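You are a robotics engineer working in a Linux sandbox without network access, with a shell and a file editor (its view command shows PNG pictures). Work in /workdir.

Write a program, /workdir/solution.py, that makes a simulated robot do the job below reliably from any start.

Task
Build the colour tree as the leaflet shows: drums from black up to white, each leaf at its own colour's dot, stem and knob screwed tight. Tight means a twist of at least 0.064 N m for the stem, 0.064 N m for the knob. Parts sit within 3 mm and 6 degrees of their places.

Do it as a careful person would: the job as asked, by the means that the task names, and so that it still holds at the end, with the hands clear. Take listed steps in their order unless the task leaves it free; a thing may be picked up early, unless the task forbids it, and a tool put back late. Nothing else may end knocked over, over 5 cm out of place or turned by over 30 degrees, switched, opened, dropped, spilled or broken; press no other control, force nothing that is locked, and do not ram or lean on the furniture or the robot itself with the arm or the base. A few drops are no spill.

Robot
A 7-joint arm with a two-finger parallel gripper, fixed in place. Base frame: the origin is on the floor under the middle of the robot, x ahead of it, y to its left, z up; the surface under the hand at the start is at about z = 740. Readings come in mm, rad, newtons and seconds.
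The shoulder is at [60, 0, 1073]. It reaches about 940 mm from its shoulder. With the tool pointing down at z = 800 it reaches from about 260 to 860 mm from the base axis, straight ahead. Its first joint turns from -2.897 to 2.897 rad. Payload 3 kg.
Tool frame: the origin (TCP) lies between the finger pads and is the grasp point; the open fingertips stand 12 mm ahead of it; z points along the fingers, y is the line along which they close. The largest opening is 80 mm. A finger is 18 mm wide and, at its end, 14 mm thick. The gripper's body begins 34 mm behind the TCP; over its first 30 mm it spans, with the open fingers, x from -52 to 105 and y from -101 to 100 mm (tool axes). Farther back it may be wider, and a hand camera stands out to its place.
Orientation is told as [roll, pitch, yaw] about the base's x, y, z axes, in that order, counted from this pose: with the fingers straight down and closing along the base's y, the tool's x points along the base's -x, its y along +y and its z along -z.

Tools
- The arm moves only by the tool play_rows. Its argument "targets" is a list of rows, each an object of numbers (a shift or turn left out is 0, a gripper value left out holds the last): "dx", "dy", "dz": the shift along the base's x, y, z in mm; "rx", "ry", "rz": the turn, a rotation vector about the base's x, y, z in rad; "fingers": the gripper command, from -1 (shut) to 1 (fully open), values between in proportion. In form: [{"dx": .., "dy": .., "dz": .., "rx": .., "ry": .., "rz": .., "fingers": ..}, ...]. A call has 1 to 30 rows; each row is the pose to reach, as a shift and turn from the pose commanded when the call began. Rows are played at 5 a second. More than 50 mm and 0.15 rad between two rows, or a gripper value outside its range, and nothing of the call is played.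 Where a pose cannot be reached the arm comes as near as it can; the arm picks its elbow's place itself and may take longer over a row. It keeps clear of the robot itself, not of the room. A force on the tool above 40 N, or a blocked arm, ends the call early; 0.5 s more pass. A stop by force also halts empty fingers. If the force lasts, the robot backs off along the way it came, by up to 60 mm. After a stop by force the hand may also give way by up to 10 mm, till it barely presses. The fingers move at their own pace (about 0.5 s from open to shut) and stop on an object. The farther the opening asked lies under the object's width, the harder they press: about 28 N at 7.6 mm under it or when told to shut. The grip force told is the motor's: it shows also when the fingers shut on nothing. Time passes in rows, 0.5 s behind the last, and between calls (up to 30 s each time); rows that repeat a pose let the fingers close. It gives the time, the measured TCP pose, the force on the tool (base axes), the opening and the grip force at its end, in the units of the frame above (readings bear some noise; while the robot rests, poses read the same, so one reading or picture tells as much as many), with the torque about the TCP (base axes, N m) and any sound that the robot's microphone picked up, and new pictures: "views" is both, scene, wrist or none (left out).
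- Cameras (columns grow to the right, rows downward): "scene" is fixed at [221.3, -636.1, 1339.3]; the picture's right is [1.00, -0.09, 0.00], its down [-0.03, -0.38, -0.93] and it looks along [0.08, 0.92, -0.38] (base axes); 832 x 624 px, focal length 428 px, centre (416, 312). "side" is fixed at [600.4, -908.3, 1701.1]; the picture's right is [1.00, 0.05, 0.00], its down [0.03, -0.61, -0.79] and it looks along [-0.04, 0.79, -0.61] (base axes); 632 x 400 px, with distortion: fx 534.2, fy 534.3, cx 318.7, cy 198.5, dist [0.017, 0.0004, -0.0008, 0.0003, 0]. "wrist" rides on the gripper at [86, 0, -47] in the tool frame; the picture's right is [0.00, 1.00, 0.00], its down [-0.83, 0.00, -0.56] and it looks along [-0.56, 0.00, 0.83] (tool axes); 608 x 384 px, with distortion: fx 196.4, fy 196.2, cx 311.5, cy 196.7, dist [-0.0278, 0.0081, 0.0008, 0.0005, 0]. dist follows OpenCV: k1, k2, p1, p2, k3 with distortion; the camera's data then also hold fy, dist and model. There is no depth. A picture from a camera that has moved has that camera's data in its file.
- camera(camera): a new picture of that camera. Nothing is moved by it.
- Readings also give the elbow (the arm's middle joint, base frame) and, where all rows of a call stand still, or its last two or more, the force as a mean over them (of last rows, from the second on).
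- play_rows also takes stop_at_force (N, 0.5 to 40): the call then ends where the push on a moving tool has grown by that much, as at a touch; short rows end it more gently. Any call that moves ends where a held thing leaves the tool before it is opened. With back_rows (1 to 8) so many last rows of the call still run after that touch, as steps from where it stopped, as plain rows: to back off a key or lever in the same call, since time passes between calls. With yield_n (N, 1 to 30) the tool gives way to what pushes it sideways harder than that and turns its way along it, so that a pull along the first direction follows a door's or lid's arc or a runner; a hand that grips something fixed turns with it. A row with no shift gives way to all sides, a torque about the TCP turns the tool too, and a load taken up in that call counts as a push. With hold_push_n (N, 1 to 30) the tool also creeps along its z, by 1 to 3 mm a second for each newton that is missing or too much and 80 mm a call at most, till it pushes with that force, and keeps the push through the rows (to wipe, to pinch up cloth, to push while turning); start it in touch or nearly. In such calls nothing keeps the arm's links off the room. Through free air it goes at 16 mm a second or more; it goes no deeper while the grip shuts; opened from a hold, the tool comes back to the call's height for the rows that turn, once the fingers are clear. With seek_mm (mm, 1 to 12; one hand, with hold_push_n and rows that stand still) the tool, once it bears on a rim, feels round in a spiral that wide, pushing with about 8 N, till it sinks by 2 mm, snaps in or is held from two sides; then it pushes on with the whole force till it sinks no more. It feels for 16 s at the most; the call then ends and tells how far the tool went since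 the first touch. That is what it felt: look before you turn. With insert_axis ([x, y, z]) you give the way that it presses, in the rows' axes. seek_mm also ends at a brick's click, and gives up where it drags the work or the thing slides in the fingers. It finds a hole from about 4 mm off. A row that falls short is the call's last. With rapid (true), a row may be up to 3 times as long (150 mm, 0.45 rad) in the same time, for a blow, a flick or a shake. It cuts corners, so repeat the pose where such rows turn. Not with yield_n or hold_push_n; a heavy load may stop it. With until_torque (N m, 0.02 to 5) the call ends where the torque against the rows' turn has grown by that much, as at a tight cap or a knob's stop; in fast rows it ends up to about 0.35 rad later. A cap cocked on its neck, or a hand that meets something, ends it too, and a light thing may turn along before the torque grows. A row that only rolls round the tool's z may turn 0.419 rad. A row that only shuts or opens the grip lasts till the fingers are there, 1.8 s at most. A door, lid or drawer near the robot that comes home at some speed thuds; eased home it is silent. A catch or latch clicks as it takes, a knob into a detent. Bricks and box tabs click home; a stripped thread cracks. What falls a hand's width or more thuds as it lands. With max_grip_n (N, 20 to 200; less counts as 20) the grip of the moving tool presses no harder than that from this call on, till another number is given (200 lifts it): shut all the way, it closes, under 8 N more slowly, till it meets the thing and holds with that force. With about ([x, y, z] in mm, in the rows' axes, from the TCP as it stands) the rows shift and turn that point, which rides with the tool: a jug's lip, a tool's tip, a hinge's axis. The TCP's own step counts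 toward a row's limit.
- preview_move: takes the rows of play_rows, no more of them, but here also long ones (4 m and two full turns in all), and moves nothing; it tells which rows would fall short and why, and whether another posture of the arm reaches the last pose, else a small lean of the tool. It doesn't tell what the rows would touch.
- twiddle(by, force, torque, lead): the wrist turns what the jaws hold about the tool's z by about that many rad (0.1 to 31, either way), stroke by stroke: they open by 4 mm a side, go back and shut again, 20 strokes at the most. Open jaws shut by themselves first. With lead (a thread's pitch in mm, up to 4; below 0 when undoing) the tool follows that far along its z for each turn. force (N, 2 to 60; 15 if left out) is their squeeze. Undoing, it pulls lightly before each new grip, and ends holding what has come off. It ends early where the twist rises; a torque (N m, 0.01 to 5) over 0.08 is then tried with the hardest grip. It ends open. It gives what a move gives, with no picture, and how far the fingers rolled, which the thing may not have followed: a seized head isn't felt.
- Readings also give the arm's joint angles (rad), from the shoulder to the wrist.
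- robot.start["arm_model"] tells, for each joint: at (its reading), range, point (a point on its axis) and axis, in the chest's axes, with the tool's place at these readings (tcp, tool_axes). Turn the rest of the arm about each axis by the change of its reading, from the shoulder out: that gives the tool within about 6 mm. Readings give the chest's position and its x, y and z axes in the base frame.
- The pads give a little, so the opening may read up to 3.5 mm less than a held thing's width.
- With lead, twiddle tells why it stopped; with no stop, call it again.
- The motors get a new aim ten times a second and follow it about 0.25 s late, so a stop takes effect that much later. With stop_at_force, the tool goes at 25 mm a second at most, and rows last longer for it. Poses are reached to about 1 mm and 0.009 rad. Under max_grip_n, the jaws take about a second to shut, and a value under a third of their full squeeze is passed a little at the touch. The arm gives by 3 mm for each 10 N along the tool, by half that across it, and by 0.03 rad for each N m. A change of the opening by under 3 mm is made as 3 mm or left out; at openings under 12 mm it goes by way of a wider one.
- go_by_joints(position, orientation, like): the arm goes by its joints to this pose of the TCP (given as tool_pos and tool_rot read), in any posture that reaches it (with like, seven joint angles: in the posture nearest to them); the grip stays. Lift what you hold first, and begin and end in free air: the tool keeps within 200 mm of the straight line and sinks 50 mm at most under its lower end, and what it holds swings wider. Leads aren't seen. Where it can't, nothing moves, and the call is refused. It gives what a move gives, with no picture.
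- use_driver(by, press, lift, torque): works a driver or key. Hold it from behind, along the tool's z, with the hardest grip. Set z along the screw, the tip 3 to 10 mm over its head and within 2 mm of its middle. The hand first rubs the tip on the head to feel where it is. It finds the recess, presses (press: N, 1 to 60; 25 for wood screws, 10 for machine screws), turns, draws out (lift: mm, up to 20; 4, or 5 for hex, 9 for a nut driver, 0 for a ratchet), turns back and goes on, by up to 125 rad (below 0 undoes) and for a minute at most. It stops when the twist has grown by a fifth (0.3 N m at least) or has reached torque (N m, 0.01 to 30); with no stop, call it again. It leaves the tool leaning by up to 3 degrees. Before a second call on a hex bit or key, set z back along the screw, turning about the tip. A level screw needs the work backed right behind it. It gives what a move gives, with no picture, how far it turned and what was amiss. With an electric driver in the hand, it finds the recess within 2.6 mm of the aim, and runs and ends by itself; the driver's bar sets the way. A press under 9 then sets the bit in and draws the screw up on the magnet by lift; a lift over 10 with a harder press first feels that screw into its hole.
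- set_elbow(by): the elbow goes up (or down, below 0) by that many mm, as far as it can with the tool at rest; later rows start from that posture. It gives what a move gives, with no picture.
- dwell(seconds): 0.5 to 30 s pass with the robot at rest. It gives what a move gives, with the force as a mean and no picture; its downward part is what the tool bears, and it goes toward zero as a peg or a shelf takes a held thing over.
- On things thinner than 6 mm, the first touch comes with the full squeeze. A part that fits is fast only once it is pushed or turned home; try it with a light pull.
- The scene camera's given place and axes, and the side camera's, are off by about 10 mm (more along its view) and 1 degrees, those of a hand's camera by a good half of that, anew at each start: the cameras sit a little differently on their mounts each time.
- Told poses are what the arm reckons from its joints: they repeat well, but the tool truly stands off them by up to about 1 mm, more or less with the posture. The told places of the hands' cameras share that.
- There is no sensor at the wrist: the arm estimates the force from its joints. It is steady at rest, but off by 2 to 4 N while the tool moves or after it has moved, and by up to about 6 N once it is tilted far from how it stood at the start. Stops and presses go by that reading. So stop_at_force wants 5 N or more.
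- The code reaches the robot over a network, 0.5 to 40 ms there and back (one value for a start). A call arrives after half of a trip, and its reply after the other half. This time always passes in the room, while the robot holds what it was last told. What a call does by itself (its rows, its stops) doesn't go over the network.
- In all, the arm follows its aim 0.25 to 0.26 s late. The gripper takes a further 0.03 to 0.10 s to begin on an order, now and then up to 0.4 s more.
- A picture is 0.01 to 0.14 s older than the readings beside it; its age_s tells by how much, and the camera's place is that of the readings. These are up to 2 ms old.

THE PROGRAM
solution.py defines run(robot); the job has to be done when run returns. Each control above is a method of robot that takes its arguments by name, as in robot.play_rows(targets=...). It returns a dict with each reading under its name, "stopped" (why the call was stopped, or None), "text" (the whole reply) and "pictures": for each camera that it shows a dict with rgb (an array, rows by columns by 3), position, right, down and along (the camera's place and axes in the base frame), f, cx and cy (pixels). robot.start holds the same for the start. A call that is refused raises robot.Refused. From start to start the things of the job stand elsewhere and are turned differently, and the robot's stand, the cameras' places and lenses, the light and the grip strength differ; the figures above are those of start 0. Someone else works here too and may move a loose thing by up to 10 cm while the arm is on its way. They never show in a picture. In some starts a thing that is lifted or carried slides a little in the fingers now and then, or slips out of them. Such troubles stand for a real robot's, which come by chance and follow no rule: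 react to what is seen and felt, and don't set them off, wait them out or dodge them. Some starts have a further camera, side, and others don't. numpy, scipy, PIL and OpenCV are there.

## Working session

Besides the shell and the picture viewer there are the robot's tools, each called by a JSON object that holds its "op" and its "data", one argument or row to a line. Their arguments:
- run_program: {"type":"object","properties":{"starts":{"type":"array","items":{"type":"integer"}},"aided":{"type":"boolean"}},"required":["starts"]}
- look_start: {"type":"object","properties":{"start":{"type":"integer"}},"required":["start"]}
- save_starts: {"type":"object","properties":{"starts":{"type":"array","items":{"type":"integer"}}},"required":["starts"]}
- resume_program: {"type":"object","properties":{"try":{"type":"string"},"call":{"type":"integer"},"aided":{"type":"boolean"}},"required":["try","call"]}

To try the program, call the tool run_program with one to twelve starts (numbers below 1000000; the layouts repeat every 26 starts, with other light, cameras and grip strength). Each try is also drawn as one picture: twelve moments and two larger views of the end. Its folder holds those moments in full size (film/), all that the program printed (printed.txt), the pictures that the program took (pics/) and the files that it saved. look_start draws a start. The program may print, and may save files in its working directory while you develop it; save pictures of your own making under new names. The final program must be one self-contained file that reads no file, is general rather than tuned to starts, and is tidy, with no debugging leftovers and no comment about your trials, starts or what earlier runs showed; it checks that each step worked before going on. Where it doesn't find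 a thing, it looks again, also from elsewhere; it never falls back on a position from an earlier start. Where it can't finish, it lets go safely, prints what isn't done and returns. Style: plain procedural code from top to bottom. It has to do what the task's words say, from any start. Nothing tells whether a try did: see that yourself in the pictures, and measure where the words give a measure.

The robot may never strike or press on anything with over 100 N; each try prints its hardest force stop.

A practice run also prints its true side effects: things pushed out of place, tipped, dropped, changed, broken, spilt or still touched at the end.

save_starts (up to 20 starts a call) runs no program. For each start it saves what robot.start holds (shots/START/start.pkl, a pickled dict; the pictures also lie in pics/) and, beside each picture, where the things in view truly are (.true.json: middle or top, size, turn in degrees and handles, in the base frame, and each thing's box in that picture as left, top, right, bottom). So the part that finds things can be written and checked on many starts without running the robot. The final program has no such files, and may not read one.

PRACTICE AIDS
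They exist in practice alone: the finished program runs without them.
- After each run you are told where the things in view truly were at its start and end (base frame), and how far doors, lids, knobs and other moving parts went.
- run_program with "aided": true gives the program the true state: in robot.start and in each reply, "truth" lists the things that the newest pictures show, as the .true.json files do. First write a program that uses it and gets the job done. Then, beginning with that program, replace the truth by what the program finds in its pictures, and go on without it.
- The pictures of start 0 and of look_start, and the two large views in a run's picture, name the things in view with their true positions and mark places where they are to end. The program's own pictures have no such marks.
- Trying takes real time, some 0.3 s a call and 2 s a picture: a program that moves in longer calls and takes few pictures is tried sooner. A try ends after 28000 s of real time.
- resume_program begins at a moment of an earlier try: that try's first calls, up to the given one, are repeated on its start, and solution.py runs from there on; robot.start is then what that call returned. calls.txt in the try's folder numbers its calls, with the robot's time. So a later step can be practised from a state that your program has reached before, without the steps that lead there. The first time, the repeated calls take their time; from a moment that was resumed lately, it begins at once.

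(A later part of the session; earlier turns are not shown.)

```bash
cd /workdir && cat src/20_base.py src/30_survey.py src/40_round.py
```

```text
# ---------------------------------------------------------------- the base and the camera's mount

def dot_places(base):
    """Middles of the ten dots of a base at (x, y, angle of the first dot)."""
    return at_height(base, DOT_Z) + DOT_RING * heading(base[2] + DOT_ANGLES)


def search_base(view, middle, half, last=None):
    """The best match for a ring of ten dots with a dark slot leading to each: (score, base).

    The dots' colours tell how it is turned; in doubt, it has turned little from the angle last.
    """
    step = 2.0
    grid = level_grid(at_height(middle, DOT_Z), half, step)
    seen = cv2.erode(in_sight(view, grid).astype(np.uint8), np.ones((5, 5)))
    image = np.log(colours_at(view, grid) + 12)
    dots = np.minimum(np.linalg.norm(blurred(image, 1.2) - blurred(image, 3.5), axis=2), 0.25) * seen
    grey = image.mean(2)
    slots = np.clip(blurred(grey, 3) - blurred(grey, 0.7), -0.15, 0.15) * seen
    slots = blurred(slots, 0.7)
    best = (-np.inf, None)
    for angle in np.arange(18) * np.pi / 90:
        score = np.zeros_like(dots)
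        for way in angle + DOT_ANGLES:
            on, off = heading(way)[:2] / step, heading(way + np.pi / 10)[:2] / step
            score += shifted(dots, *on * DOT_RING) - shifted(dots, *off * 85)
            for radius in (45, 62, 79):
                score += 0.5 * (shifted(slots, *on * radius) - shifted(slots, *off * radius))
        peak = np.unravel_index(score.argmax(), score.shape)
        if score[peak] > best[0]:
            best = (score[peak], np.array([*grid[peak][:2], angle]))
    score, base = best
    found, usual = tint(colours_at(view, dot_places(base))), tint(list(DOTS.values()))
    match = np.array([np.maximum(np.sum(np.roll(found, -k, 0) * usual, 1), 0.9).sum() for k in range(10)])
    if last is not None:
        match += 0.12 * (np.abs(wrap(base[2] + DOT_ANGLES - last)) < np.pi / 10)
    base[2] += DOT_ANGLES[np.argmax(match)]
    return score * (max(match) > 9.45), base


def locate_dot(view, guess):
    """The middle of the dot near guess, or None if no whole dot is seen there."""
    step = 0.4
    offsets = level_grid(np.zeros(3), 9.2, step)
    radius = np.linalg.norm(offsets, axis=2)
    middle = np.array(guess, float)
    for turn in range(6):
        if not in_sight(view, middle + offsets[::23, ::23] * 0.7).all():
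            return None
        image = colours_at(view, middle + offsets)
        inner = np.median(image[radius < 3], 0)
        outer = np.median(image[(radius > 6.5) & (radius < 8)], 0)
        contrast = np.linalg.norm(inner - outer) + 1e-3
        weight = np.clip((0.65 - np.linalg.norm(image - inner, axis=2) / contrast) / 0.3, 0, 1)
        weight = weight * (radius < (9 if turn < 2 else 6.8)) + 1e-9
        middle = middle + np.tensordot(weight, offsets) / weight.sum()
    size = np.sqrt(weight.sum() / np.pi) * step
    return middle if contrast > 18 and abs(size - DOT_RADIUS) < 0.8 else None


def dots_in(view, base):
    """Numbers and places of the dots that a view shows near where they are expected."""
    found = [(k, locate_dot(view, p)) for k, p in enumerate(dot_places(base))]
    found = [(k, p) for k, p in found if p is not None]
    return np.array([k for k, _ in found], int), np.array([p for _, p in found]).reshape(-1, 3)


def calibrate(views, base):
    """Finds how the camera sits on its mount, and the base, from the dots in several views."""
    sightings = []
    for view in views:
        score, rough = search_base(view, base, 135)
        if score > 1.2:
            numbers, places = dots_in(view, rough)
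            sightings.append((view, numbers, project(view, places)))
    if sum(len(numbers) >= 5 for _, numbers, _ in sightings) < 4:
        return None

    def misfit(x):
        errors = [(project(view, dot_places(x[:3])[numbers], x[3:]) - uv).ravel() for view, numbers, uv in sightings]
        return np.concatenate(errors + [x[3:] * [0.02, 0.02, 0.02, 10, 10, 10, 0.4]])

    fit = least_squares(misfit, np.r_[base, np.zeros(7)], loss='soft_l1', f_scale=0.3, x_scale='jac')
    spread = np.median(np.abs(fit.fun))
    trace('calibration', fit.x, spread, [len(n) for _, n, _ in sightings])
    if spread > 0.4:
        return None
    job.mount = fit.x[3:]
    return fit.x[:3]


def update_base(view):
    """Corrects the base's pose from the dots in a view; tells whether enough of them agreed."""
    numbers, places = dots_in(view, job.base)
    if len(numbers) < 3:
        return False
    fit = least_squares(lambda base: (dot_places(base)[numbers] - places)[:, :2].ravel(), job.base,
                        loss='cauchy', f_scale=0.25, x_scale=[1, 1, 0.01])
    agreeing = np.linalg.norm(fit.fun.reshape(-1, 2), axis=1) < 0.9
    trace('base', fit.x, fit.x - job.base, len(numbers), agreeing.sum(), np.abs(fit.fun).mean())
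    if agreeing.sum() < 3:
        return False
    job.base = fit.x
    return True


# ---------------------------------------------------------------- getting to know the table

def learn_colours(views):
    """Takes the table's colour from round the base, and each leaf's hue from its dot."""
    ring = at_height(job.base, TABLE) + 135 * heading(np.arange(90) * np.pi / 45)
    job.table_colour = np.median(np.concatenate([colours_at(v, ring)[in_sight(v, ring)] for v in views]), 0)
    dots = np.median([colours_at(view, dot_places(job.base)) for view in views], 0)
    job.hues = dict(zip(DOTS, hue_and_saturation(dots)[0]))
    job.hues['green'] -= 0.25  # being dark, this leaf takes on the most of the table's warm light


def find_base():
    """Looks round till the base is seen, then calibrates the camera on it."""
    here = azimuth(job.tcp)
    for angle in (0.45, here, -0.2, 1.1, -0.85, 1.7, -1.5):
        view = look_round(angle, 500)
        score, base = search_base(view, SHOULDER + 560 * heading(angle), 480)
        if score < 2:
            continue
        middle, toward = at_height(base, DOT_Z), azimuth(base)
        views = [look_at(middle, distance, (toward + yaw, pitch, 0), clear=TABLE + 220)
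                 for distance, yaw, pitch in ((290, -1.5, 0.35), (280, -0.5, -0.05), (270, 0.4, 0.3),
                                              (380, 1.3, 0.15), (260, 2.6, 0.45))]
        base = calibrate(views + [view], base)
        if base is not None:
            job.base = base
            learn_colours(views)
            return views + [view]
    raise Stuck('the base was not found')


def survey():
    """Pictures of the whole table from an inner and an outer arc."""
    toward = azimuth(job.base)
    stations = ((0, 440), (0.5, 440), (0.95, 520), (0.62, 690), (0.3, 690), (-0.3, 690), (-0.62, 690),
                (-0.9, 560), (-0.5, 440))
    return [look_round(toward + turn, radius, 0.12) for turn, radius in stations]


# ---------------------------------------------------------------- round parts

def outline(view, foot, rings, ways):
    """Points of the outline of an upright round part, for level directions ways."""
    eye = camera_pose(view)[0]
    radius, height = np.array(rings, float).T
    scale = 1 / np.maximum(eye[2] - foot[2] - height, 1)
    ring = ((((foot - eye) @ ways.T)[:, None] + radius) * scale).argmax(1)
    return foot + ways * radius[ring, None] + UP * height[ring, None]


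def edge_strength(view, points, ways, ticks):
    """How sharply the colour changes at each tick along a line through each point, from 0 to 1."""
    lines = colours_at(view, points[:, None] + ticks[:, None] * ways[:, None])
    pixel = np.linalg.norm(points.mean(0) - view.place) / view.focal[0] / (ticks[1] - ticks[0])
    slope = np.linalg.norm(gaussian_filter1d(lines, 0.5 * pixel, axis=1, order=1), axis=2) * pixel
    return slope / (slope + 0.3 * job.table_colour.mean())


def best_shift(strength, ticks, ways, reach):
    """The level shift that lays an outline on the strongest edges, and their mean strength."""
    shift, rows = np.zeros(3), np.arange(len(ways))
    for half, step in ((reach, 0.8), (0.8, 0.1)):
        shifts = level_grid(shift, half, step).reshape(-1, 3)
        columns = (shifts @ ways.T - ticks[0]) / (ticks[1] - ticks[0])
        score = map_coordinates(strength, [np.broadcast_to(rows, columns.shape), columns], order=1).mean(1)
        shift = shifts[score.argmax()]
    return shift, score.max()


def fit_round(views, foot, kind, reach):
    """Where a round part of that kind stands near foot, and how well its outline stands out."""
    ring = heading(np.arange(40) * np.pi / 20)
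    ticks = np.arange(-1.5 * reach - 6, 1.5 * reach + 6, 0.25)
    circles = [foot + radius * ring + height * UP for radius, height in CIRCLES[kind] if radius > reach]
    strength, ways, rim = [], [], []
    for view in views:
        for k, points in enumerate([outline(view, foot, SHAPES[kind], ring)] + circles):
            seen = in_sight(view, points)
            if seen.sum() >= 16:
                strength.append(edge_strength(view, points[seen], ring[seen], ticks))
                ways.append(ring[seen])
                rim += [k == 0] * seen.sum()
    if not any(rim):
        return foot, 0.0
    strength, ways = np.concatenate(strength), np.concatenate(ways)
    shift = best_shift(strength, ticks, ways, reach)[0]
    rows, columns = np.arange(len(ways)), (ways @ shift - ticks[0]) / 0.25
    on, outside = (map_coordinates(strength, [rows, columns + out], order=1) for out in (0, 20))
    return foot + shift, max((on - outside)[rim].mean(), (on - outside).mean())


def unlike_table(view):
    """For each pixel, from 0 to 1, how little it looks like the bare table."""
    ratio = np.log((blurred(view.rgb, 0.7) + 4) / (job.table_colour + 4))
    light = ratio.mean(2)
    hue = np.linalg.norm(ratio - light[..., None], axis=2)
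    return np.clip(np.maximum(hue / 0.3, (-light - 0.5) / 0.6), 0, 1).astype(np.float32)


def covered(views, grid):
    """How surely something lies on the table at each point, going by the steepest views of it."""
    total, weights = 1e-6, 1e-6
    for view in views:
        ray = view.place - grid
        steepness = (ray[..., 2] / np.linalg.norm(ray, axis=-1)) ** 8 * in_sight(view, grid)
        unlike = sample(unlike_table(view), project(view, grid))
        weight = steepness * (1.15 - unlike)
        total, weights = total + weight * unlike, weights + weight
    return (total / weights).astype(np.float32)


def blobs(views, middle, half):
    """Places where something small stands on the table."""
    grid = level_grid(at_height(middle, TABLE + 14), half, 2.0)
    taken = covered(views, grid)
    stands_out = np.zeros_like(taken)
    for radius in (11, 17, 30):
        around = [shifted(1 - taken, *way[:2] * (radius + 14) / 2) for way in heading(np.arange(16) * np.pi / 8)]
        clear = np.sort(around, 0)[3:9].mean(0)
        stands_out = np.maximum(stands_out, blurred(taken, radius / 4) + clear - 1)
    stands_out = blurred(stands_out, 2)
    peaks = (stands_out == cv2.dilate(stands_out, np.ones((15, 15)))) & (stands_out > 0.15)
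    order = np.argsort(-stands_out[peaks])[:30]
    return [(at_height(p, TABLE), strength) for p, strength in zip(grid[peaks][order], stands_out[peaks][order])]


def shade(views, foot, inner, outer, height):
    """The colour of a level ring of a part, as a share of the table's colour beside it."""
    ways = heading(np.arange(24) * np.pi / 12)
    ring = np.concatenate([foot + UP * height + ways * radius for radius in (inner, outer)])
    beside = np.concatenate([foot + ways * radius for radius in (52, 66)])
    shares = []
    for view in views:
        steep = (view.place[2] - foot[2]) > 0.9 * apart(view.place, foot)
        if steep and in_sight(view, ring).all():
            around = colours_at(view, beside)
            bare = np.argsort(np.linalg.norm(tint(around) - tint(job.table_colour), axis=1))[:24]
            shares.append(np.median(colours_at(view, ring), 0) / (np.percentile(around[bare], 65, axis=0) + 1))
    return np.median(shares, 0) if shares else np.zeros(3)


def colour_fits(kind, share):
    """Whether that shade suits the kind: the crown is of brass, the others are grey or black."""
    blueness = share[2] / (share[0] + 1e-3)
    return {'crown': 0 < blueness < 1.05, 'knob': blueness > 1.2 and share[1] < 0.6,
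            'drum': blueness > 1.25, 'holder': blueness > 1.25 and share[1] > 0.6}[kind]


def find_round_parts(views, names):
    """Where the named round parts stand."""
    candidates = []
    for spot, strength in blobs(views, job.base, 700):
        near = [view for view in views if apart(view.place, spot) < 480]
        for kind, rings in SHAPES.items():
            foot, score = fit_round(near, fit_round(near, spot, kind, 10.0)[0], kind, 2.0)
            radius, height = max(rings)
            share = shade(near, foot, 0.55 * radius, 0.8 * radius, height)
            if score > 0.1 and colour_fits(kind, share) and apart(foot, job.base) > BASE_RADIUS + radius - 3:
                candidates.append((score * (0.5 + strength), kind, foot, share[1]))
    found, taken = {kind: [] for kind in SHAPES}, []
    for score, kind, foot, light in sorted(candidates, key=lambda candidate: -candidate[0]):
        if score > 0.085 and all(apart(foot, other) > 28 for other in taken):
            trace('candidate', kind, score, foot, light)
            found[kind].append((light, foot))
            taken.append(foot)
    return {name: foot for kind in SHAPES
            for name, foot in named(found[kind], [name for name in names if KINDS[name] == kind])}


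def named(found, names):
    """Pairs names with places: at first by their order from dark to light, later by the shade and place they had."""
    if not job.lights.keys() >= set(names):
        if len(found) < len(names):
            return []
        lights, feet = zip(*sorted(found[:len(names)], key=lambda part: part[0]))
        job.lights.update(zip(names, lights))
        return zip(names, feet)
    costs = np.zeros((len(names), len(found)))
    for (row, name), (column, (light, foot)) in product(enumerate(names), enumerate(found)):
        unlike = abs(np.log(light / job.lights[name])) if name in DRUMS else 0.0
        costs[row, column] = 0.02 * column + (apart(job.parts[name], foot) > 8) * (0.5 + 2 * unlike)
    return [(names[row], found[column][1]) for row, column in zip(*linear_sum_assignment(np.minimum(costs, 1.2)))
            if costs[row, column] < 1.2]


def find_leaflet(views):
    """Points on the leaflet, which is the large thing behind the base and slants back from its foot."""
    middle = at_height(job.base, TABLE)
    grid = level_grid(middle, 500, 4.0)
    others = cKDTree([job.base[:2], *(grip_point(slot)[:2] for slot in job.slots.values())])
    solid = (blurred(covered(views, grid), 2) > 0.7) & ((grid - middle) @ heading(azimuth(middle)) > 0)
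    solid &= (others.query(grid[..., :2])[0] > 55) & (np.linalg.norm(grid - middle, axis=2) > 125)
    solid = solid.astype(np.uint8)
    for operation, size in ((cv2.MORPH_CLOSE, 5), (cv2.MORPH_OPEN, 7), (cv2.MORPH_CLOSE, 15)):
        solid = cv2.morphologyEx(solid, operation, cv2.getStructuringElement(cv2.MORPH_ELLIPSE, (size, size)))
    _, labels, sizes, _ = cv2.connectedComponentsWithStats(solid)
    solid *= sizes[labels, cv2.CC_STAT_AREA] > 2000
    height = 3 * 4 * cv2.distanceTransform(solid, cv2.DIST_L2, 5)[::2, ::2]
    return (grid[::2, ::2] + height[..., None] * UP)[(height > 0) & (height < 290)]


def fit_stem_end(view, end):
    """Where the lower end of the held stem is, near end, from the half of its outline that shows."""
    back = np.arctan2(view.tool[1, 0], view.tool[0, 0])
    rim, sides = np.radians(np.arange(-90, 91, 15)), np.radians([-90, 90] * 4)
    ways = heading(back + np.r_[rim, sides, rim[4:9]])
    rings = [(5.5, 12)] * len(rim) + [(5.5, 17 + 5 * (k // 2)) for k in range(8)] + [(3, 0)] * 5
    radius, height = np.array(rings).T
    ticks = np.arange(-22, 22, 0.25)
    strength = edge_strength(view, end + ways * radius[:, None] + UP * height[:, None], ways, ticks)
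    shift, score = best_shift(strength, ticks, ways, 10.0)
    return end + shift, score
```

```bash
cd /workdir && cat src/50_leaves.py src/60_room.py src/90_main.py
```

```text
# ---------------------------------------------------------------- seeing the leaves
# A standing leaf is (x, y, angle): its straight edge and the way its stepped edge faces.

def hue_and_saturation(rgb):
    """Of colours as they would look in a light where the table has its usual colour."""
    balanced = (np.asarray(rgb) * np.array([150, 118, 82]) / job.table_colour / 255).astype(np.float32)
    hsv = cv2.cvtColor(balanced.reshape(1, -1, 3), cv2.COLOR_RGB2HSV).reshape(balanced.shape)
    return np.radians(hsv[..., 0]), hsv[..., 1] * np.clip(hsv[..., 2] / 0.12, 0, 1)


def likeness(name, hue, saturation, wood=0.44):
    """How much colours look like the leaf of that name, from 0 to 1. Hues within wood of the table's must be vivid."""
    to_others = np.array([wrap(other - job.hues[name]) for key, other in job.hues.items() if key != name])
    off = wrap(hue - job.hues[name])
    gap = np.where(off > 0, to_others[to_others > 0].min(), -to_others[to_others < 0].max())
    least = 0.15 + 0.42 * np.exp(-(wrap(hue - 0.53) / wood) ** 2)
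    return np.exp(-(off / (0.5 * gap)) ** 4) * np.clip((saturation - least) / 0.15, 0, 1)


def colour_volume(views, points, names):
    """For each name, the share of the views in which each point has that leaf's colour."""
    total, count = np.zeros((len(names),) + points.shape[:-1], np.float32), 0.0
    for view in views:
        distance = np.linalg.norm(points - view.place, axis=-1)
        seen = in_sight(view, points) * np.minimum(1, (300 / distance) ** 2)
        hue, saturation = hue_and_saturation(colours_at(view, points))
        total += [likeness(name, hue, saturation) * seen for name in names]
        count = count + seen
    return total / (count + 0.2 * len(views))


def match_leaf(views, name, middle, floor=RACK_FLOOR):
    """The standing leaf near middle that best explains the views' colours: (score, leaf)."""
    step, widths = 2.0, np.array(LEAVES[name][:1] + LEAVES[name][:4]) * CELL
    depths = np.array([1, 12, 36, 60, 84])
    weights = np.array([4.0, 1.0, 1.0, 0.7, 0.4])
    grid = level_grid(at_height(middle, floor + LEAF_HEIGHT), 90, step)
    volume = colour_volume(views, grid - depths[:, None, None, None] * UP, [name])[0]
    offsets = level_grid(np.zeros(3), 60, step)
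    best = (-1.0, None)
    for angle in np.arange(120) * np.pi / 60:
        along, across = offsets @ heading(angle) + 40, offsets @ heading(angle + np.pi / 2)
        score = 0
        for layer, width, weight in zip(volume, widths, weights):
            on = np.exp(-(across / 2) ** 2) * np.clip(np.minimum(along, width - along) / 2 + 0.5, 0, 1)
            near = (np.abs(across) < 9) & (along > -14) & (along < width + 14)
            kernel = on / on.sum() - 0.7 * near / near.sum()
            score = score + weight * cv2.filter2D(layer, -1, kernel.astype(np.float32), borderType=cv2.BORDER_CONSTANT)
        peak = np.unravel_index(score.argmax(), score.shape)
        if score[peak] > best[0]:
            best = (score[peak], np.array([*(grid[peak] - 40 * heading(angle))[:2], angle]))
    return best[0] / weights.sum(), best[1]


def slots_apart(leaf, other):
    """How many slots of one rack other stands to the left of leaf, or None if they don't share one."""
    shift = at_height(other, 0) - at_height(leaf, 0)
    along, across = shift @ heading(leaf[2]), shift @ heading(leaf[2] + np.pi / 2)
    count = int(round(across / RACK_PITCH))
    parallel = abs(wrap(other[2] - leaf[2])) < 0.14 and abs(along) < 7 + 0.07 * abs(across)
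    return count if parallel and abs(across - count * RACK_PITCH) < 5 and abs(count) < 5 else None


def rack_slot(rack, number):
    """The pose of a leaf in that slot of a rack, which is given as the pose of its slot 0."""
    return np.array([*(rack[:2] + number * RACK_PITCH * heading(rack[2] + np.pi / 2)[:2]), rack[2]])


def top_edge(leaf, name, top=RACK_FLOOR + LEAF_HEIGHT):
    return at_height(leaf, top) + np.arange(4, LEAVES[name][0] * CELL - 3, 2.0)[:, None] * heading(leaf[2])


def find_leaves(views, names):
    """Where the named leaves stand. Clear ones give the racks, whose other slots are then tried."""
    grid = level_grid(at_height(job.base, RACK_FLOOR + LEAF_HEIGHT), 560, 4.0)
    volumes = colour_volume(views, grid - np.array([2, 30])[:, None, None, None] * UP, names).mean(1)
    loose = {}
    for name, volume in zip(names, volumes):
        volume = blurred(volume, 3) - 0.7 * blurred(volume, 9)
        peaks = (volume == cv2.dilate(volume, np.ones((25, 25)))) & (volume >= 0.6 * volume.max())
        likely = grid[peaks][np.argsort(-volume[peaks])[:2]]
        loose[name] = max((match_leaf(views, name, p) for p in likely), key=lambda match: match[0])
    found, free = {}, []
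    for seed in sorted(loose, key=lambda name: -loose[name][0]):
        if seed in found:
            continue
        numbers = {name: slots_apart(loose[seed][1], loose[name][1]) for name in loose if name not in found}
        numbers = {name: k for name, k in numbers.items() if k or name == seed}
        if len(numbers) < 2:
            continue

        def misfit(rack):
            errors = np.array([rack_slot(rack, k) - loose[name][1] for name, k in numbers.items()])
            return np.r_[errors[:, :2].ravel(), 50 * wrap(errors[:, 2])]

        rack = least_squares(misfit, loose[seed][1]).x
        found.update({name: rack_slot(rack, k) for name, k in numbers.items()})
        free += [rack_slot(rack, k) for k in range(max(numbers.values()) - 4, min(numbers.values()) + 5)
                 if k not in numbers.values()]
    for name in [name for name in names if name not in found]:
        options = free + [loose[name][1]]
        scores = [colour_volume(views, top_edge(leaf, name) - UP, [name]).mean() for leaf in options]
        crowded = any(apart(grip_point(loose[name][1]), grip_point(leaf)) < 30 for leaf in found.values())
        scores[-1] *= 0 if crowded else 0.4 if free else 1
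        trace('leaf', name, np.array(scores))
        if max(scores) > 0.03:
            found[name] = options[int(np.argmax(scores))]
    return found


# A leaf's full pose is (corner, axes): the outer lower corner of its foot, and as columns the
# ways toward its stepped edge, through its thickness and toward its top.

def leaf_pose(leaf, floor, tilt=0.0):
    """The full pose of a leaf that stands on floor, leaning outward by tilt."""
    along, across = heading(leaf[2]), heading(leaf[2] + np.pi / 2)
    return at_height(leaf, floor) + FOOT_LENGTH * along, turned(across * tilt) @ np.array([along, across, UP]).T


def standing(pose):
    """The (x, y, angle) of a leaf that stands at that full pose."""
    return np.array([*placed(pose, [-FOOT_LENGTH, 0, 0])[:2], np.arctan2(pose[1][1, 0], pose[1][0, 0])])


def leaf_boxes(name):
    """The rows and the foot of a leaf as (left, bottom, right, top), counted from its corner."""
    rows = [(-FOOT_LENGTH, LEAF_HEIGHT - ROW * (k + 1), cells * CELL - FOOT_LENGTH, LEAF_HEIGHT - ROW * k)
            for k, cells in enumerate(LEAVES[name])]
    return np.array(rows + [(-FOOT_LENGTH, 0, 0, LEAF_HEIGHT - 5 * ROW)])


def bearing(eye, points):
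    """The angle from straight down toward the straight edge, at which eye sees points of a leaf."""
    return np.arctan2(eye[0] - points[..., 0], eye[2] - points[..., -1])


def pierce(name, eye, bearings):
    """The points at which sight lines in a leaf's plane enter it and leave it."""
    ways = -np.stack([np.sin(bearings), np.zeros_like(bearings), np.cos(bearings)], -1)
    t = (leaf_boxes(name).reshape(-1, 2, 2) - eye[::2]) / (ways[:, None, None, ::2] + 1e-9)
    enter, leave = t.min(2).max(2), t.max(2).min(2)
    hit = enter <= leave
    enter, leave = np.where(hit, enter, 400).min(1), np.where(hit, leave, 0).max(1)
    return [eye * [1, 0, 1] + ways * depth[:, None] for depth in (enter, leave)]


def leaf_corners(name, eye):
    """The corners of a leaf that eye sees, by rising bearing."""
    boxes = leaf_boxes(name)
    corners = np.unique(np.concatenate([boxes[:1, [0, 3]], boxes[:, [2, 1]], boxes[:, [2, 3]]]), axis=0)
    corners = corners[np.argsort(bearing(eye, corners))]
    met = [pierce(name, eye, bearing(eye, corners) + off)[0][:, ::2] for off in (-0.002, 0.002)]
    return corners[np.min([np.linalg.norm(m - corners, axis=1) for m in met], 0) < 4]


def fit_leaf_sideways(view, name, pose, reach):
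    """Corrects a standing leaf's pose across its plane, from the sides of the strip that it makes edge-on."""
    corner, axes = pose
    eye = (camera_pose(view)[0] - corner) @ axes
    ends = bearing(eye, leaf_corners(name, eye)[[0, -1]])
    near, far = pierce(name, eye, np.linspace(ends[0] + 0.015, ends[1] - 0.03, 70))
    used = (np.linalg.norm(near - eye, axis=1) < 300) & (near[:, 2] > 25)
    near, far = near[used], far[used]
    nearer = np.linalg.norm(near - eye, axis=1) / np.linalg.norm(far - eye, axis=1)
    ticks = np.arange(-2 * reach - 6, 2 * reach + 6, 0.2)
    edges = edge_strength(view, corner + near @ axes.T, np.tile(axes[:, 1], (len(near), 1)), ticks)
    offsets, turns = np.meshgrid(np.arange(-reach, reach, 0.15), np.arange(-reach, reach, 0.15))
    middle = offsets[..., None] + turns[..., None] * (near[:, 0] + 34) / 51
    rows = np.broadcast_to(np.arange(len(near)), middle.shape)
    score = 0
    for side in (-1, 1):
        edge = middle + side * LEAF_HALF
        edge = side * np.maximum(side * edge, side * (eye[1] + (edge - eye[1]) * nearer))
        score = score + map_coordinates(edges, [rows, (edge - ticks[0]) / 0.2], order=1).mean(2) / 2
    peak = np.unravel_index(score.argmax(), score.shape)
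    offset, turn = offsets[peak], turns[peak]
    return (corner + axes[:, 1] * (offset + turn * 34 / 51), axes @ turned([0, 0, turn / 51])), score[peak]


def fit_leaf_lengthwise(view, name, pose, reach):
    """Corrects a standing leaf's pose along its plane, from its corners and from the rack's sides."""
    corner, axes = pose
    eye = (camera_pose(view)[0] - corner) @ axes
    corners = leaf_corners(name, eye)
    ends = bearing(eye, corners[[0, -1]])
    bearings = np.arange(ends[0] - 0.2, ends[1] + 0.2, 0.001)
    near = pierce(name, eye, np.clip(bearings, ends[0] + 0.002, ends[1] - 0.002))[0]
    depth = np.minimum(np.linalg.norm((near - eye)[:, ::2], axis=1), 250)
    points = eye * [1, 0, 1] - depth[:, None] * np.stack([np.sin(bearings), 0 * bearings, np.cos(bearings)], -1)
    points = corner + points @ axes.T
    line, left, right = (np.mean([colours_at(view, points + y * axes[:, 1]) for y in offsets], 0)
                         for offsets in ((-0.9, 0, 0.9), (-6, -5), (5, 6)))
    slope = np.linalg.norm(gaussian_filter1d(line, 3, axis=0, order=1), axis=1) * 5
    edges = slope / (slope + 0.1 * np.linalg.norm(gaussian_filter1d(line, 8, axis=0), axis=1) + 3)
    edges *= project(view, points)[:, 1] < view.rgb.shape[0] - 40
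    strip = np.minimum(np.linalg.norm(line - left, axis=1), np.linalg.norm(line - right, axis=1))
    strip = strip / (strip + 0.1 * np.linalg.norm(line, axis=1) + 1e-3)
    clues = [0.5 * edges] * len(corners)
    for end, inward in ((0, 1), (-1, -1)):
        inside = inward * (bearings - ends[end])
        own = np.median(line[(inside > 0.04) & (inside < 0.12)], 0)
        alike = np.exp(-np.sum((tint(line) - tint(own)) ** 2, axis=1) / 0.13 ** 2)
        alike = gaussian_filter1d(alike * np.minimum(1, 2.2 * line.sum(1) / (own.sum() + 1)) + strip, 8)
        clues[end] = edges * (0.3 + 2 * np.clip(np.roll(alike, -16 * inward) - np.roll(alike, 16 * inward), 0, 1))
    shifts = np.arange(-reach, reach, 0.2)
    rims = np.array([(x, y, RACK_TOP - RACK_FLOOR) for x in (-FOOT_LENGTH - 8.5, 8) for y in (-22, -15, 15, 22)])
    rack = edge_strength(view, corner + rims @ axes.T, np.tile(axes[:, 0], (8, 1)), shifts).mean(0)
    score = 3 * gaussian_filter1d(rack, 5)
    for point, clue in zip(corners, clues):
        score += (point[1] > 25) * np.interp(bearing(eye, point + np.outer(shifts, [1, 0])), bearings, clue)
    return corner + axes[:, 0] * shifts[score.argmax()], axes


def fit_leaf(view, name, pose):
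    """A standing leaf's pose from an edge-on view, and how clearly its sides show."""
    pose, _ = fit_leaf_sideways(view, name, pose, 7.0)
    return fit_leaf_sideways(view, name, fit_leaf_lengthwise(view, name, pose, 9.0), 2.0)


def colour_name(view, name, pose, names):
    """Which of the named leaves the top edge of a leaf at that pose looks most like."""
    spots = [(x - FOOT_LENGTH, 0, LEAF_HEIGHT) for x in np.arange(6, LEAVES[name][0] * CELL - 4, 2.0)]
    hue, saturation = hue_and_saturation(np.median(colours_at(view, pose[0] + spots @ pose[1].T), 0))
    return min(names, key=lambda key: abs(wrap(job.hues[key] - hue))) if saturation > 0.2 else None


# ---------------------------------------------------------------- what stands where

def place_of(name):
    """Where a leaf belongs in the base."""
    angle = job.base[2] + DOT_ANGLES[list(DOTS).index(name)]
    return np.array([*(job.base[:2] + SLOT_START * heading(angle)[:2]), angle])


def known_pose(name):
    return leaf_pose(place_of(name), SLOT_FLOOR) if name in job.done else leaf_pose(job.slots[name], RACK_FLOOR)


def grip_point(leaf, z=RACK_FLOOR + LEAF_GRIP):
    return at_height(leaf, z) + GRIP_OUT * heading(leaf[2])


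def rack_of(name):
    """The names of the leaves that came in the same rack, with their slots counted from this one."""
    numbers = {other: slots_apart(job.home[name], job.home[other]) for other in job.home}
    return {other: number for other, number in numbers.items() if number is not None}


def disc(middle, radius):
    return np.concatenate([middle + r * heading(np.arange(0, 2 * np.pi, 5 / r)) for r in np.arange(radius, 1, -6)])


def obstacles(but=()):
    """Points on the tops of all that stands on the table, but the named things."""
    points = [disc(at_height(job.base, BASE_TOP), BASE_RADIUS + 2), job.leaflet]
    for name, foot in job.parts.items():
        if name not in but and (name not in job.done or name == 'stem'):
            points += [disc(foot + height * UP, radius) for radius, height in SHAPES[KINDS[name]] + CIRCLES[KINDS[name]]]
    if 'stem' not in but:
        points.append(disc(at_height(job.base if 'stem' in job.done else job.parts['stem'], STEM_TIP), 5.5))
        points.append(disc(at_height(job.base, BASE_TOP + DRUM_HEIGHT * len(set(DRUMS) & set(job.done))), 20))
    for name, slot in job.slots.items():
        if name not in but or 'rack' not in but:
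            points += [at_height(rack_slot(slot, side), RACK_TOP) + np.linspace(-8, 76, 15)[:, None] * heading(slot[2])
                       for side in np.linspace(-0.5, 0.5, 7)]
        if name in job.done or name not in but:
            points += [placed(known_pose(name), [(x, y, top) for x in np.arange(right, left - 1, -CELL / 4) for y in (-2, 2)])
                       for left, _, right, top in leaf_boxes(name)[:4]]
    return np.concatenate(points)


def room_without(but):
    """The obstacles as solid columns, in a form that tells the distance to the nearest."""
    tops = obstacles(but)
    layers = [tops - depth * UP for depth in np.arange(0, 150, 6)]
    return cKDTree(np.concatenate([layer[layer[:, 2] > TABLE] for layer in layers]))


def clearances(room, places, tools, opening):
    """For each pose, the least gaps that the fingers and the rest of the hand leave to the room."""
    fingers = [(x, side * (opening / 2 + out), z, radius) for side in (-1, 1) for x, out, z, radius in FINGER]
    balls = np.array([*fingers, *HAND], float)
    middles = np.asarray(places)[:, None] + balls[:, :3] @ np.swapaxes(tools, 1, 2)
    gaps = np.minimum(room.query(middles, distance_upper_bound=100)[0], 100) - balls[:, 3]
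    body = np.minimum(gaps, middles[..., 2] - balls[:, 3] - TABLE)
    return gaps[:, :len(fingers)].min(1), body[:, len(fingers):].min(1)


def table_edge():
    """The point of the table's front edge that is nearest to the robot, and the angle of the way into the table."""
    grid = level_grid(at_height(job.base, TABLE), 760, 3.0)
    taken = blurred(covered(job.views, grid), 1)
    angles, distances = azimuth(job.base) + np.arange(-0.8, 0.8, 0.004), np.arange(150, 560, 1.0)
    sides = heading(angles + np.pi / 2)[:, None] * np.linspace(-400, 400, 41)[:, None]
    lines = SHOULDER + (heading(angles)[:, None] * distances[:, None])[:, :, None] + sides[:, None]
    rise = gaussian_filter1d(sample(taken, (lines - grid[0, 0])[..., :2] / 3).mean(2), 3, order=1)
    angle, distance = np.unravel_index(rise.argmin(), rise.shape)
    return at_height(SHOULDER + distances[distance] * heading(angles[angle]), TABLE), angles[angle]


def roomiest_attitude(p, opening, but, pitches, blocked=(), axis=UP):
    """The attitude, shutting across axis, that leaves the hand most room at p, and that room. Upright is preferred."""
    options = np.array([(azimuth(p) + turn, pitch, 0) for pitch in pitches for turn in np.arange(-22, 26) * np.pi / 24])
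    fingers, body = clearances(room_without(but), [p] * len(options), tool_axes(options), opening)
    gaps = np.minimum(fingers + 6, body)
    spare = np.minimum(spare_room(p, tool_axes(options)), spare_room(at_height(p, CLEAR), tool_axes(options)))
    yaw, pitch = options.T[:2]
    merit = (np.minimum(gaps, 18) + 3 * np.minimum(spare, 0) - 12 * np.abs(pitch) - 3 * (pitch != 0)
             - np.abs(wrap(yaw - azimuth(p) - 0.4)) - 25 * sum(np.abs(wrap(yaw - other[0])) < 0.2 for other in blocked))
    best = (merit - 300 * np.abs(tool_axes(options)[:, :, 1] @ axis)).argmax()
    trace('attitude', options[best], gaps[best], spare[best])
    return within_wrist_range(options[best], p), min(gaps[best], spare[best] + SPARE)


def take_stock(views=(), but=None):
    """Looks over the table and notes where the parts that are still needed stand."""
    views = list(views) + survey()
    names = [name for name in KINDS if name not in job.done or name == 'stem']
    job.parts.update(find_round_parts(views, names))
    names = [name for name in LEAVES if name not in job.done and name != but]
    leaves = find_leaves(views, names) if names else {}
    job.home = {**leaves, **job.home}
    for name, leaf in leaves.items():
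        move_rack(name, leaf)
    job.slots.update(leaves)
    job.views, job.leaflet = views, find_leaflet(views)
    trace('stock', job.parts, job.slots)


# ---------------------------------------------------------------- the job

def put_back(name):
    """Sets a part that is still held down on the table, or the stem in its holder."""
    if job.reply['grip_force'] < 5 or job.opening < 1:
        return
    if name in LEAVES:
        lay_leaf_down(name)
    elif name == 'stem':
        p = job.parts['stem'] + 8 * UP - job.tool @ job.held
        travel(p + 30 * UP, job.attitude)
        move(p - 2 * UP, step=3, stop_at_force=6)
        let_go(job.opening + 12)
    else:
        set_down(name, job.pitch, job.held[2])


def install(name):
    fit = fit_leaf_in_base if name in LEAVES else {'stem': fit_stem, 'knob': fit_knob}.get(name, fit_on_stem)
    trace('=====', name, job.reply['time_s']); job.now = name; dump_state('state_%s.pkl' % name)
    for _ in range(3):
        if fit(name):
            job.done.append(name)
            return
        put_back(name)
    raise Stuck(f'the {name} could not be fitted')


def check_tree():
    """Goes round the finished tree; a leaf that is missing from it no longer counts as done."""
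    trace('=====', 'check', job.reply['time_s']); job.now = 'check'; dump_state('state_check.pkl')
    check_base(look_at(at_height(job.base, DOT_Z), 330, (azimuth(job.base), 0.3, 0), clear=CLEAR, opening=80))
    for name in sorted(LEAVES, key=lambda name: facing(place_of(name))[0]):
        if not stands_upright(name):
            job.done.remove(name)


def run(robot):
    job.robot, job.mount = robot, np.zeros(7)
    job.parts, job.lights, job.slots, job.home, job.done = {}, {}, {}, {}, []
    note(robot.start)
    steps = ['stem', *DRUMS, *LEAVES, 'crown', 'knob']
    try:
        take_stock(find_base())
        for name in steps:
            install(name)
        check_tree()
    except (Stuck, robot.Refused) as trouble:
        print(f'Stopped: {trouble}.')
        put_back(steps[len(job.done)])
    move(at_height(job.tcp, max(HIGH, job.tcp[2])))
    left = [name for name in steps if name not in job.done]
    print('Not done: ' + ', '.join(left) if left else 'The colour tree is built.')
```

```bash
cd /workdir && cat src/70_rounds.py src/75_strays.py
```

```text
# ---------------------------------------------------------------- handling the round parts

def holding(width):
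    return max(width - 4, 1) < job.opening < width + 3.5


def sight_round(name, view, reach):
    """Corrects a round part's place from a close view; tells whether it is there."""
    foot, score = fit_round([view], job.parts[name], KINDS[name], reach)
    foot, score = fit_round([view], foot, KINDS[name], 2.4)
    trace('sight', name, foot, foot - job.parts[name], score)
    if score > 0.14:
        job.parts[name] = foot
    return score > 0.14


def pick_round(name):
    """Takes a round part off the table; job.held is then its foot in the tool's frame."""
    height, width = GRIPS[KINDS[name]]
    pitches, blocked = [0.0] if name == 'stem' else np.arange(-9, 10) * 0.09, []
    for attempt in range(6):
        if attempt or name not in job.parts:
            recover_round(name)
        if name not in job.parts:
            continue
        attitude = roomiest_attitude(job.parts[name] + height * UP, width + 11, [name], pitches, blocked)[0]
        if not sight_round(name, look_from(at_height(job.parts[name], CLEAR), attitude, clear=CLEAR, opening=80), 9.0):
            continue
        move(job.parts[name] + (height + 36) * UP, attitude, step=30, rest=2, opening=width + 22, picture=True)
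        if not sight_round(name, snapshot(), 4.0):
            continue
        grip = job.parts[name] + (height + 4 * abs(attitude[1])) * UP
        move(grip + 26 * UP, attitude, opening=width + 11)
        if move(grip, attitude, step=5, rest=2, stop_at_force=8):
            blocked.append(attitude)
        else:
            set_fingers(0)
        job.held, job.pitch = (job.parts[name] - job.tcp) @ job.tool * [1, 0, 1], attitude[1]
        trace('held', name, job.held, job.opening)
        if holding(width):
            move(job.tcp + 25 * UP, attitude, step=8)
            move(at_height(job.tcp, HIGH - 40 if name == 'stem' else CLEAR), attitude)
        if holding(width):
            return
        let_go(width + 22)
    raise Stuck(f'the {name} could not be picked up')


def check_base(view):
    """Makes sure of the base's pose, and looks for it anew if it isn't where it was."""
    if update_base(view):
        return True
    score, base = search_base(view, job.base, 150, job.base[2])
    if score > 1.2:
        job.base, base = base, job.base
        if update_base(view):
            return True
        job.base = base
    return False


def over_middle(z, attitude, x=0.0, y=0.0, tilt=0.0):
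    """The tool's pose that has the held part's foot at height z, so far off the base's middle."""
    along, across = heading(attitude[0]), heading(attitude[0] + np.pi / 2)
    tool = turned(-tilt * along) @ tool_axes(attitude)
    return at_height(job.base, z) + x * along + y * across - tool @ job.held, tool


def foot_in_hand():
    return job.tcp + job.tool @ job.held


def sight_held_round(name, view):
    """Measures how far along the finger pads the foot of a round part lies."""
    foot = view.tcp + view.tool @ job.held
    if name == 'stem':
        seen, score = fit_stem_end(view, foot)
    else:
        seen, score = fit_round([view], fit_round([view], foot, KINDS[name], 6.0)[0], KINDS[name], 1.6)
    trace('in hand', name, (seen - view.tcp) @ view.tool, job.held, score)
    back = np.cross(view.tool[:, 1], -UP)
    shift = (seen - foot) @ back
    if KINDS[name] in ('drum', 'crown'):  # with their sides hidden they look a little too far off
        shift += 1.3 - np.clip((shift + 1.3) / 2, -1, 1)
    if score > 0.1:
        job.held = job.held + shift * back @ view.tool


def thread_on(name, rim, through, bottom):
    """Lowers the held part onto the base's axis from above rim, to bottom at most.

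    The part first touches rim off its middle, which tells whether it has slid in the fingers.
    It is on once its foot gets below the height through. Where it bears on an edge before that,
    it is tilted and swept across till its low side catches, and then righted.
    """
    width, way = GRIPS[KINDS[name]][1], 1 if name == 'stem' else -1
    attitude = roomiest_attitude(over_middle(bottom, job.attitude)[0], width + 12, [name, 'stem'], [job.pitch])[0]
    if travel(over_middle(rim + 22, attitude)[0], attitude, max(job.tcp[2], CLEAR + 10)):
        return False
    for x in (0, 0, 1.5, -1.5, 3, -3):
        go(over_middle(rim + 20, attitude), step=10, rest=2, picture=True)
        if not holding(width):
            return False
        view = snapshot()
        check_base(view)
        go(over_middle(rim + 16, attitude, 0, 10), step=10)
        if go(over_middle(rim - 6, attitude, 0, 10), step=4, stop_at_force=6) and holding(width):
            trace('slid', name, foot_in_hand()[2] - rim)
            job.held = job.held + (rim - foot_in_hand()[2]) * UP @ job.tool
        go(over_middle(rim + 4, attitude, 0, 10), step=5)
        sight_held_round(name, view)
        if name == 'stem':
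            attitude[1] = -np.arctan2(job.held[0], job.held[2])
        go(over_middle(rim + 4, attitude, x), step=5, rest=1)
        for sweep in range(3):
            go(over_middle(bottom, attitude, x), step=3, stop_at_force=6)
            z = foot_in_hand()[2]
            trace('felt', name, x, z, job.reply['ft_force'], bool(job.reply['stopped']))
            if z < through or not holding(width):
                return holding(width)
            if sweep < 2:
                play([over_middle(z + up, attitude, x, way * y, tilt) for y, up, tilt in SWEEP])
    return False


def let_go(opening):
    set_fingers(opening)
    move(job.tcp + 20 * UP, step=10)
    move(at_height(job.tcp, max(CLEAR, job.tcp[2])))


def screw_tight(name):
    """Turns the held part till it bears the tightening twist, which must come at the end of its thread."""
    rolled = 0.0
    for _ in range(5):
        note(job.robot.twiddle(by=31, force=20, torque=TWIST, lead=1.0))
        brief('twiddle')
        rolled += job.reply['fingers rolled']
        if 'rose to the torque' in job.reply['text']:
            let_go(job.opening + 10)
            if rolled < np.pi * THREAD_TURNS[name]:
                raise Stuck(f'the {name} jammed on its thread')
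            return True
    raise Stuck(f'the {name} turns without getting tight')


def set_down(name, pitch, height):
    """Sets the held round part on a free spot, which it touches with the fingers at about that height."""
    handy = SHOULDER + 520 * heading(azimuth(job.tcp))
    spot = min(resting_places(name, False)[0], key=lambda spot: apart(spot, handy))
    attitude = roomiest_attitude(spot + height * UP, 50, [name], [pitch])[0]
    travel(spot + (height + 25) * UP, attitude)
    move(spot + (height - 12) * UP, attitude, step=3, stop_at_force=6)
    job.parts[name] = spot
    let_go(job.opening + 20)


def fit_stem(name):
    pick_round('stem')
    job.held[2] -= 8
    usual = job.held
    if not thread_on('stem', BASE_TOP, BASE_TOP - 5, BASE_TOP - 12):
        return False
    if np.linalg.norm(job.held - usual) > 5:  # it has slid or swung, and is taken anew
        p = at_height(job.base, foot_in_hand()[2] + usual[2])
        set_fingers(22)
        move(p, (job.attitude[0], 0, 0), step=5, rest=1)
    return screw_tight('stem')


def rim_step(view, middle, radius):
    """How much the colour changes across the far side of a level ring round the stem."""
    ways = heading(np.arctan2(*(middle - view.place)[1::-1]) + np.r_[-1.2:-0.45:0.1, 0.5:1.25:0.1])
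    inside, outside = (np.log(colours_at(view, middle + (radius + out) * ways) + 12) for out in (-3, 3))
    return np.median(np.linalg.norm(inside - outside, axis=1))


def tops_the_stack(name):
    """Whether a drum's or the crown's rim shows at its own height, and more clearly than a drum's height lower."""
    radius, length = BULKS[KINDS[name]]
    top = at_height(job.base, length + (STACK_TOP if name == 'crown' else BASE_TOP + DRUM_HEIGHT * DRUMS.index(name)))
    excess = 0.0
    for yaw in azimuth(top) + np.array([0.9, -0.7]):
        view = look_from(at_height(top - 70 * heading(yaw), CLEAR + 10), (yaw, 0, 0), clear=CLEAR, opening=80)
        excess += rim_step(view, top, radius) - rim_step(view, top - DRUM_HEIGHT * UP, radius)
    trace('placed', name, excess)
    return excess > {'crown': 0.8, DRUMS[0]: 0.3}.get(name, 0.05)


def fit_on_stem(name):
    """Slides a drum or the crown onto the stem."""
    pick_round(name)
    through, bottom = (STACK_TOP + 4, STACK_TOP - 3) if name == 'crown' else (STEM_SHOULDER - 8, STEM_TIP - 48)
    if thread_on(name, STEM_TIP, through, bottom):
        let_go(job.opening + 10)
    elif holding(GRIPS[KINDS[name]][1]):
        return False
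    return tops_the_stack(name)


def fit_knob(name):
    pick_round('knob')
    if job.pitch:
        set_down('knob', job.pitch, job.held[2])
        pick_round('knob')
    return thread_on('knob', STEM_TIP, STEM_TIP - 2, STEM_SHOULDER) and screw_tight('knob')


# ---------------------------------------------------------------- picking up a fallen round part
# Its pose is the middle of its bulk and its axis.

def round_evidence(view, kind):
    """For each pixel, from -1 to 1, how well its tint suits a round part of that kind."""
    ratio = np.log((blurred(view.rgb, 0.7) + 4) / (job.table_colour + 4))
    off = np.linalg.norm(ratio[..., 1:] - ratio[..., :1] - TINTS[kind], axis=2)
    return np.clip(2 - off / 0.15, -1, 1).astype(np.float32)


def taken_by_others(name, points):
    """Which points lie over another round part or over the base's axis."""
    others = [(foot, max(SHAPES[KINDS[other]])[0]) for other, foot in job.parts.items()
              if other != name and (other == 'stem' or other not in job.done)]
    others.append((job.base, 19.8 if DRUMS[0] in job.done else 5.5))
    return np.any([np.linalg.norm((points - foot)[..., :2], axis=-1) < radius + 7 for foot, radius in others], 0)


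def tinted_places(views, name):
    """Places where a small thing shows in a round part's tint, the likeliest first."""
    grid = level_grid(at_height(job.base, TABLE), 700, 4.0) + np.array([12, 38, 146])[:, None, None, None] * UP
    total, count = 0.0, 0.3
    for view in views:
        seen = in_sight(view, grid) * np.minimum(1, (400 / np.linalg.norm(grid - view.place, axis=-1)) ** 4)
        total, count = total + seen * sample(round_evidence(view, KINDS[name]), project(view, grid)), count + seen
    radius, volume = BULKS[KINDS[name]][0], []
    for layer in np.where(taken_by_others(name, grid[0]), -0.8, total / count).astype(np.float32):
        around = [shifted(layer, *way[:2] * (radius + 28) / 4) for way in heading(np.arange(16) * np.pi / 8)]
        volume.append(blurred(layer, radius / 8) - np.sort(around, 0)[6:13].mean(0))
    volume = np.array(volume)
    peaks = volume == cv2.dilate(volume.max(0), np.ones((17, 17)))
    trace('tinted', np.sort(volume[peaks])[::-1][:5])
    return grid[peaks][np.argsort(-volume[peaks])[:4]]


def fit_loose_round(views, name, middle):
    """The pose near middle in which a round part best fits the views, and how clearly its outline shows."""
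    radius, length = BULKS[KINDS[name]]
    angles = np.radians([0, 0, 0, 0, 25, 50, 77, 103, 130, 155])
    ends = np.r_[-1, -0.4, 0.4, np.ones(7)]
    shape = np.c_[radius * np.cos(angles), radius * np.sin(angles), ends * length / 2]
    shape = np.concatenate([shape, -shape])
    layered = [np.dstack([round_evidence(view, KINDS[name]), np.log(view.rgb + 12)]) for view in views]

    def cost(trials, blur=1.0):
        axis = trials[:, 3:] / np.linalg.norm(trials[:, 3:], axis=1, keepdims=True)
        bottom = trials[:, 2] - np.abs(axis[:, 2]) * length / 2 - np.hypot(*axis.T[:2]) * radius
        astray = taken_by_others(name, trials[:, :3]) | (np.linalg.norm(trials[:, :3] - middle, axis=1) > 50)
        total = astray + 0.1 * np.maximum(TABLE - 2 - bottom, 0)
        for view, image in zip(views, layered):
            ray = view.place - trials[:, :3]
            facing = axis * np.sign(dot(axis, ray))[:, None]
            side = np.cross(ray, facing)
            side /= np.linalg.norm(side, axis=1, keepdims=True)
            rim = shape @ np.stack([side, np.cross(side, facing), facing], 1)
            inside, outside = (sample(image, project(view, trials[:, None, :3] + rim * (1 + out * blur / radius)))
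                               for out in (-2, 2))
            step = np.linalg.norm((inside - outside)[..., 1:], axis=2)
            total = total + ((outside - inside)[..., 0] - 2 * step / (step + 0.25)).mean(1) / len(views) / 4
        return total

    chance, spread = np.random.default_rng(1), np.array([5, 5, 5, 0.25, 0.25, 0.25])
    trials = np.c_[middle + chance.normal(size=(6000, 3)) * 16, Rotation.random(6000, 1).as_matrix()[:, 0]]
    first = evolve(lambda rows: cost(rows, 3.0), trials, spread, 8)
    fits = np.array([evolve(cost, np.tile([*first[:3], *axis], (30, 1)), 0.7 * spread, 20)
                     for axis in (UP, *heading(np.arange(3) * np.pi / 3))])
    best = fits[cost(fits).argmin()]
    trace('fits', -cost(fits))
    return (best[:3], best[3:] / np.linalg.norm(best[3:]) * np.sign(best[5])), -cost(best[None])[0]


def find_loose_round(name):
    """Looks at the likely places from all round; gives the pose in which the part shows most clearly, or None."""
    best, places = (0.44, None), list(tinted_places(job.views, name))
    if name in job.parts and covered(job.views, job.parts[name][None] + 10 * UP)[0] > 0.4:
        places.insert(0, job.parts[name] + 10 * UP)
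    for middle in places:
        pose, clearness = fit_loose_round(look_all_round(middle), name, middle)
        trace('loose', name, pose[0], 'tilt', np.degrees(np.arccos(pose[1][2])), clearness)
        best = max(best, (clearness, pose), key=lambda option: option[0])
        if best[0] > 0.5:
            break
    return best[1]


def stand_up(name, pose, blocked):
    """Takes a round part from wherever it lies, and sets it on the table as nearly upright as the hand can."""
    (middle, axis), (height, width) = pose, GRIPS[KINDS[name]]
    grip = middle + (height - BULKS[KINDS[name]][1] / 2) * axis * (axis[2] > 0.7)
    attitude, gap = roomiest_attitude(grip, width + 14, [name], np.arange(-9, 10) * 0.09, blocked, axis)
    if gap < -6:
        raise Stuck(f'the {name} lies where the hand cannot get at it')
    blocked.append(attitude)
    travel(grip + 45 * UP, attitude, opening=width + 14)
    move(grip, attitude, step=4, rest=2, stop_at_force=7)
    if job.tcp[2] < grip[2] + 5:
        set_fingers(0)
    trace('gripped', job.tcp - grip, job.opening)
    if not holding(width):
        return let_go(width + 14)
    move(job.tcp + 25 * UP, attitude, step=8)
    pitch = attitude[1] - np.arctan2(axis @ heading(attitude[0]), axis[2])
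    pitches = pitch + np.pi * np.array([0, -1, 1] if name in DRUMS else [0])
    pitch = min(pitches, key=lambda option: abs(option - 0.25))
    set_down(name, np.clip(pitch, -0.4, 0.95), height + 6)


def recover_round(name):
    """Finds a round part that is not where it stood, and has it stand on the table."""
    blocked = []
    for _ in range(6):
        take_stock()
        if name == 'stem' or name in DRUMS and name not in job.parts:
            return
        pose = find_loose_round(name)
        if pose is None:
            raise Stuck(f'the {name} was not found')
        job.parts[name] = at_height(pose[0], TABLE)
        if pose[1][2] > 0.8 and pose[0][2] < TABLE + BULKS[KINDS[name]][1] / 2 + 8:
            return
        stand_up(name, pose, blocked)
    raise Stuck(f'the {name} could not be stood up')
```

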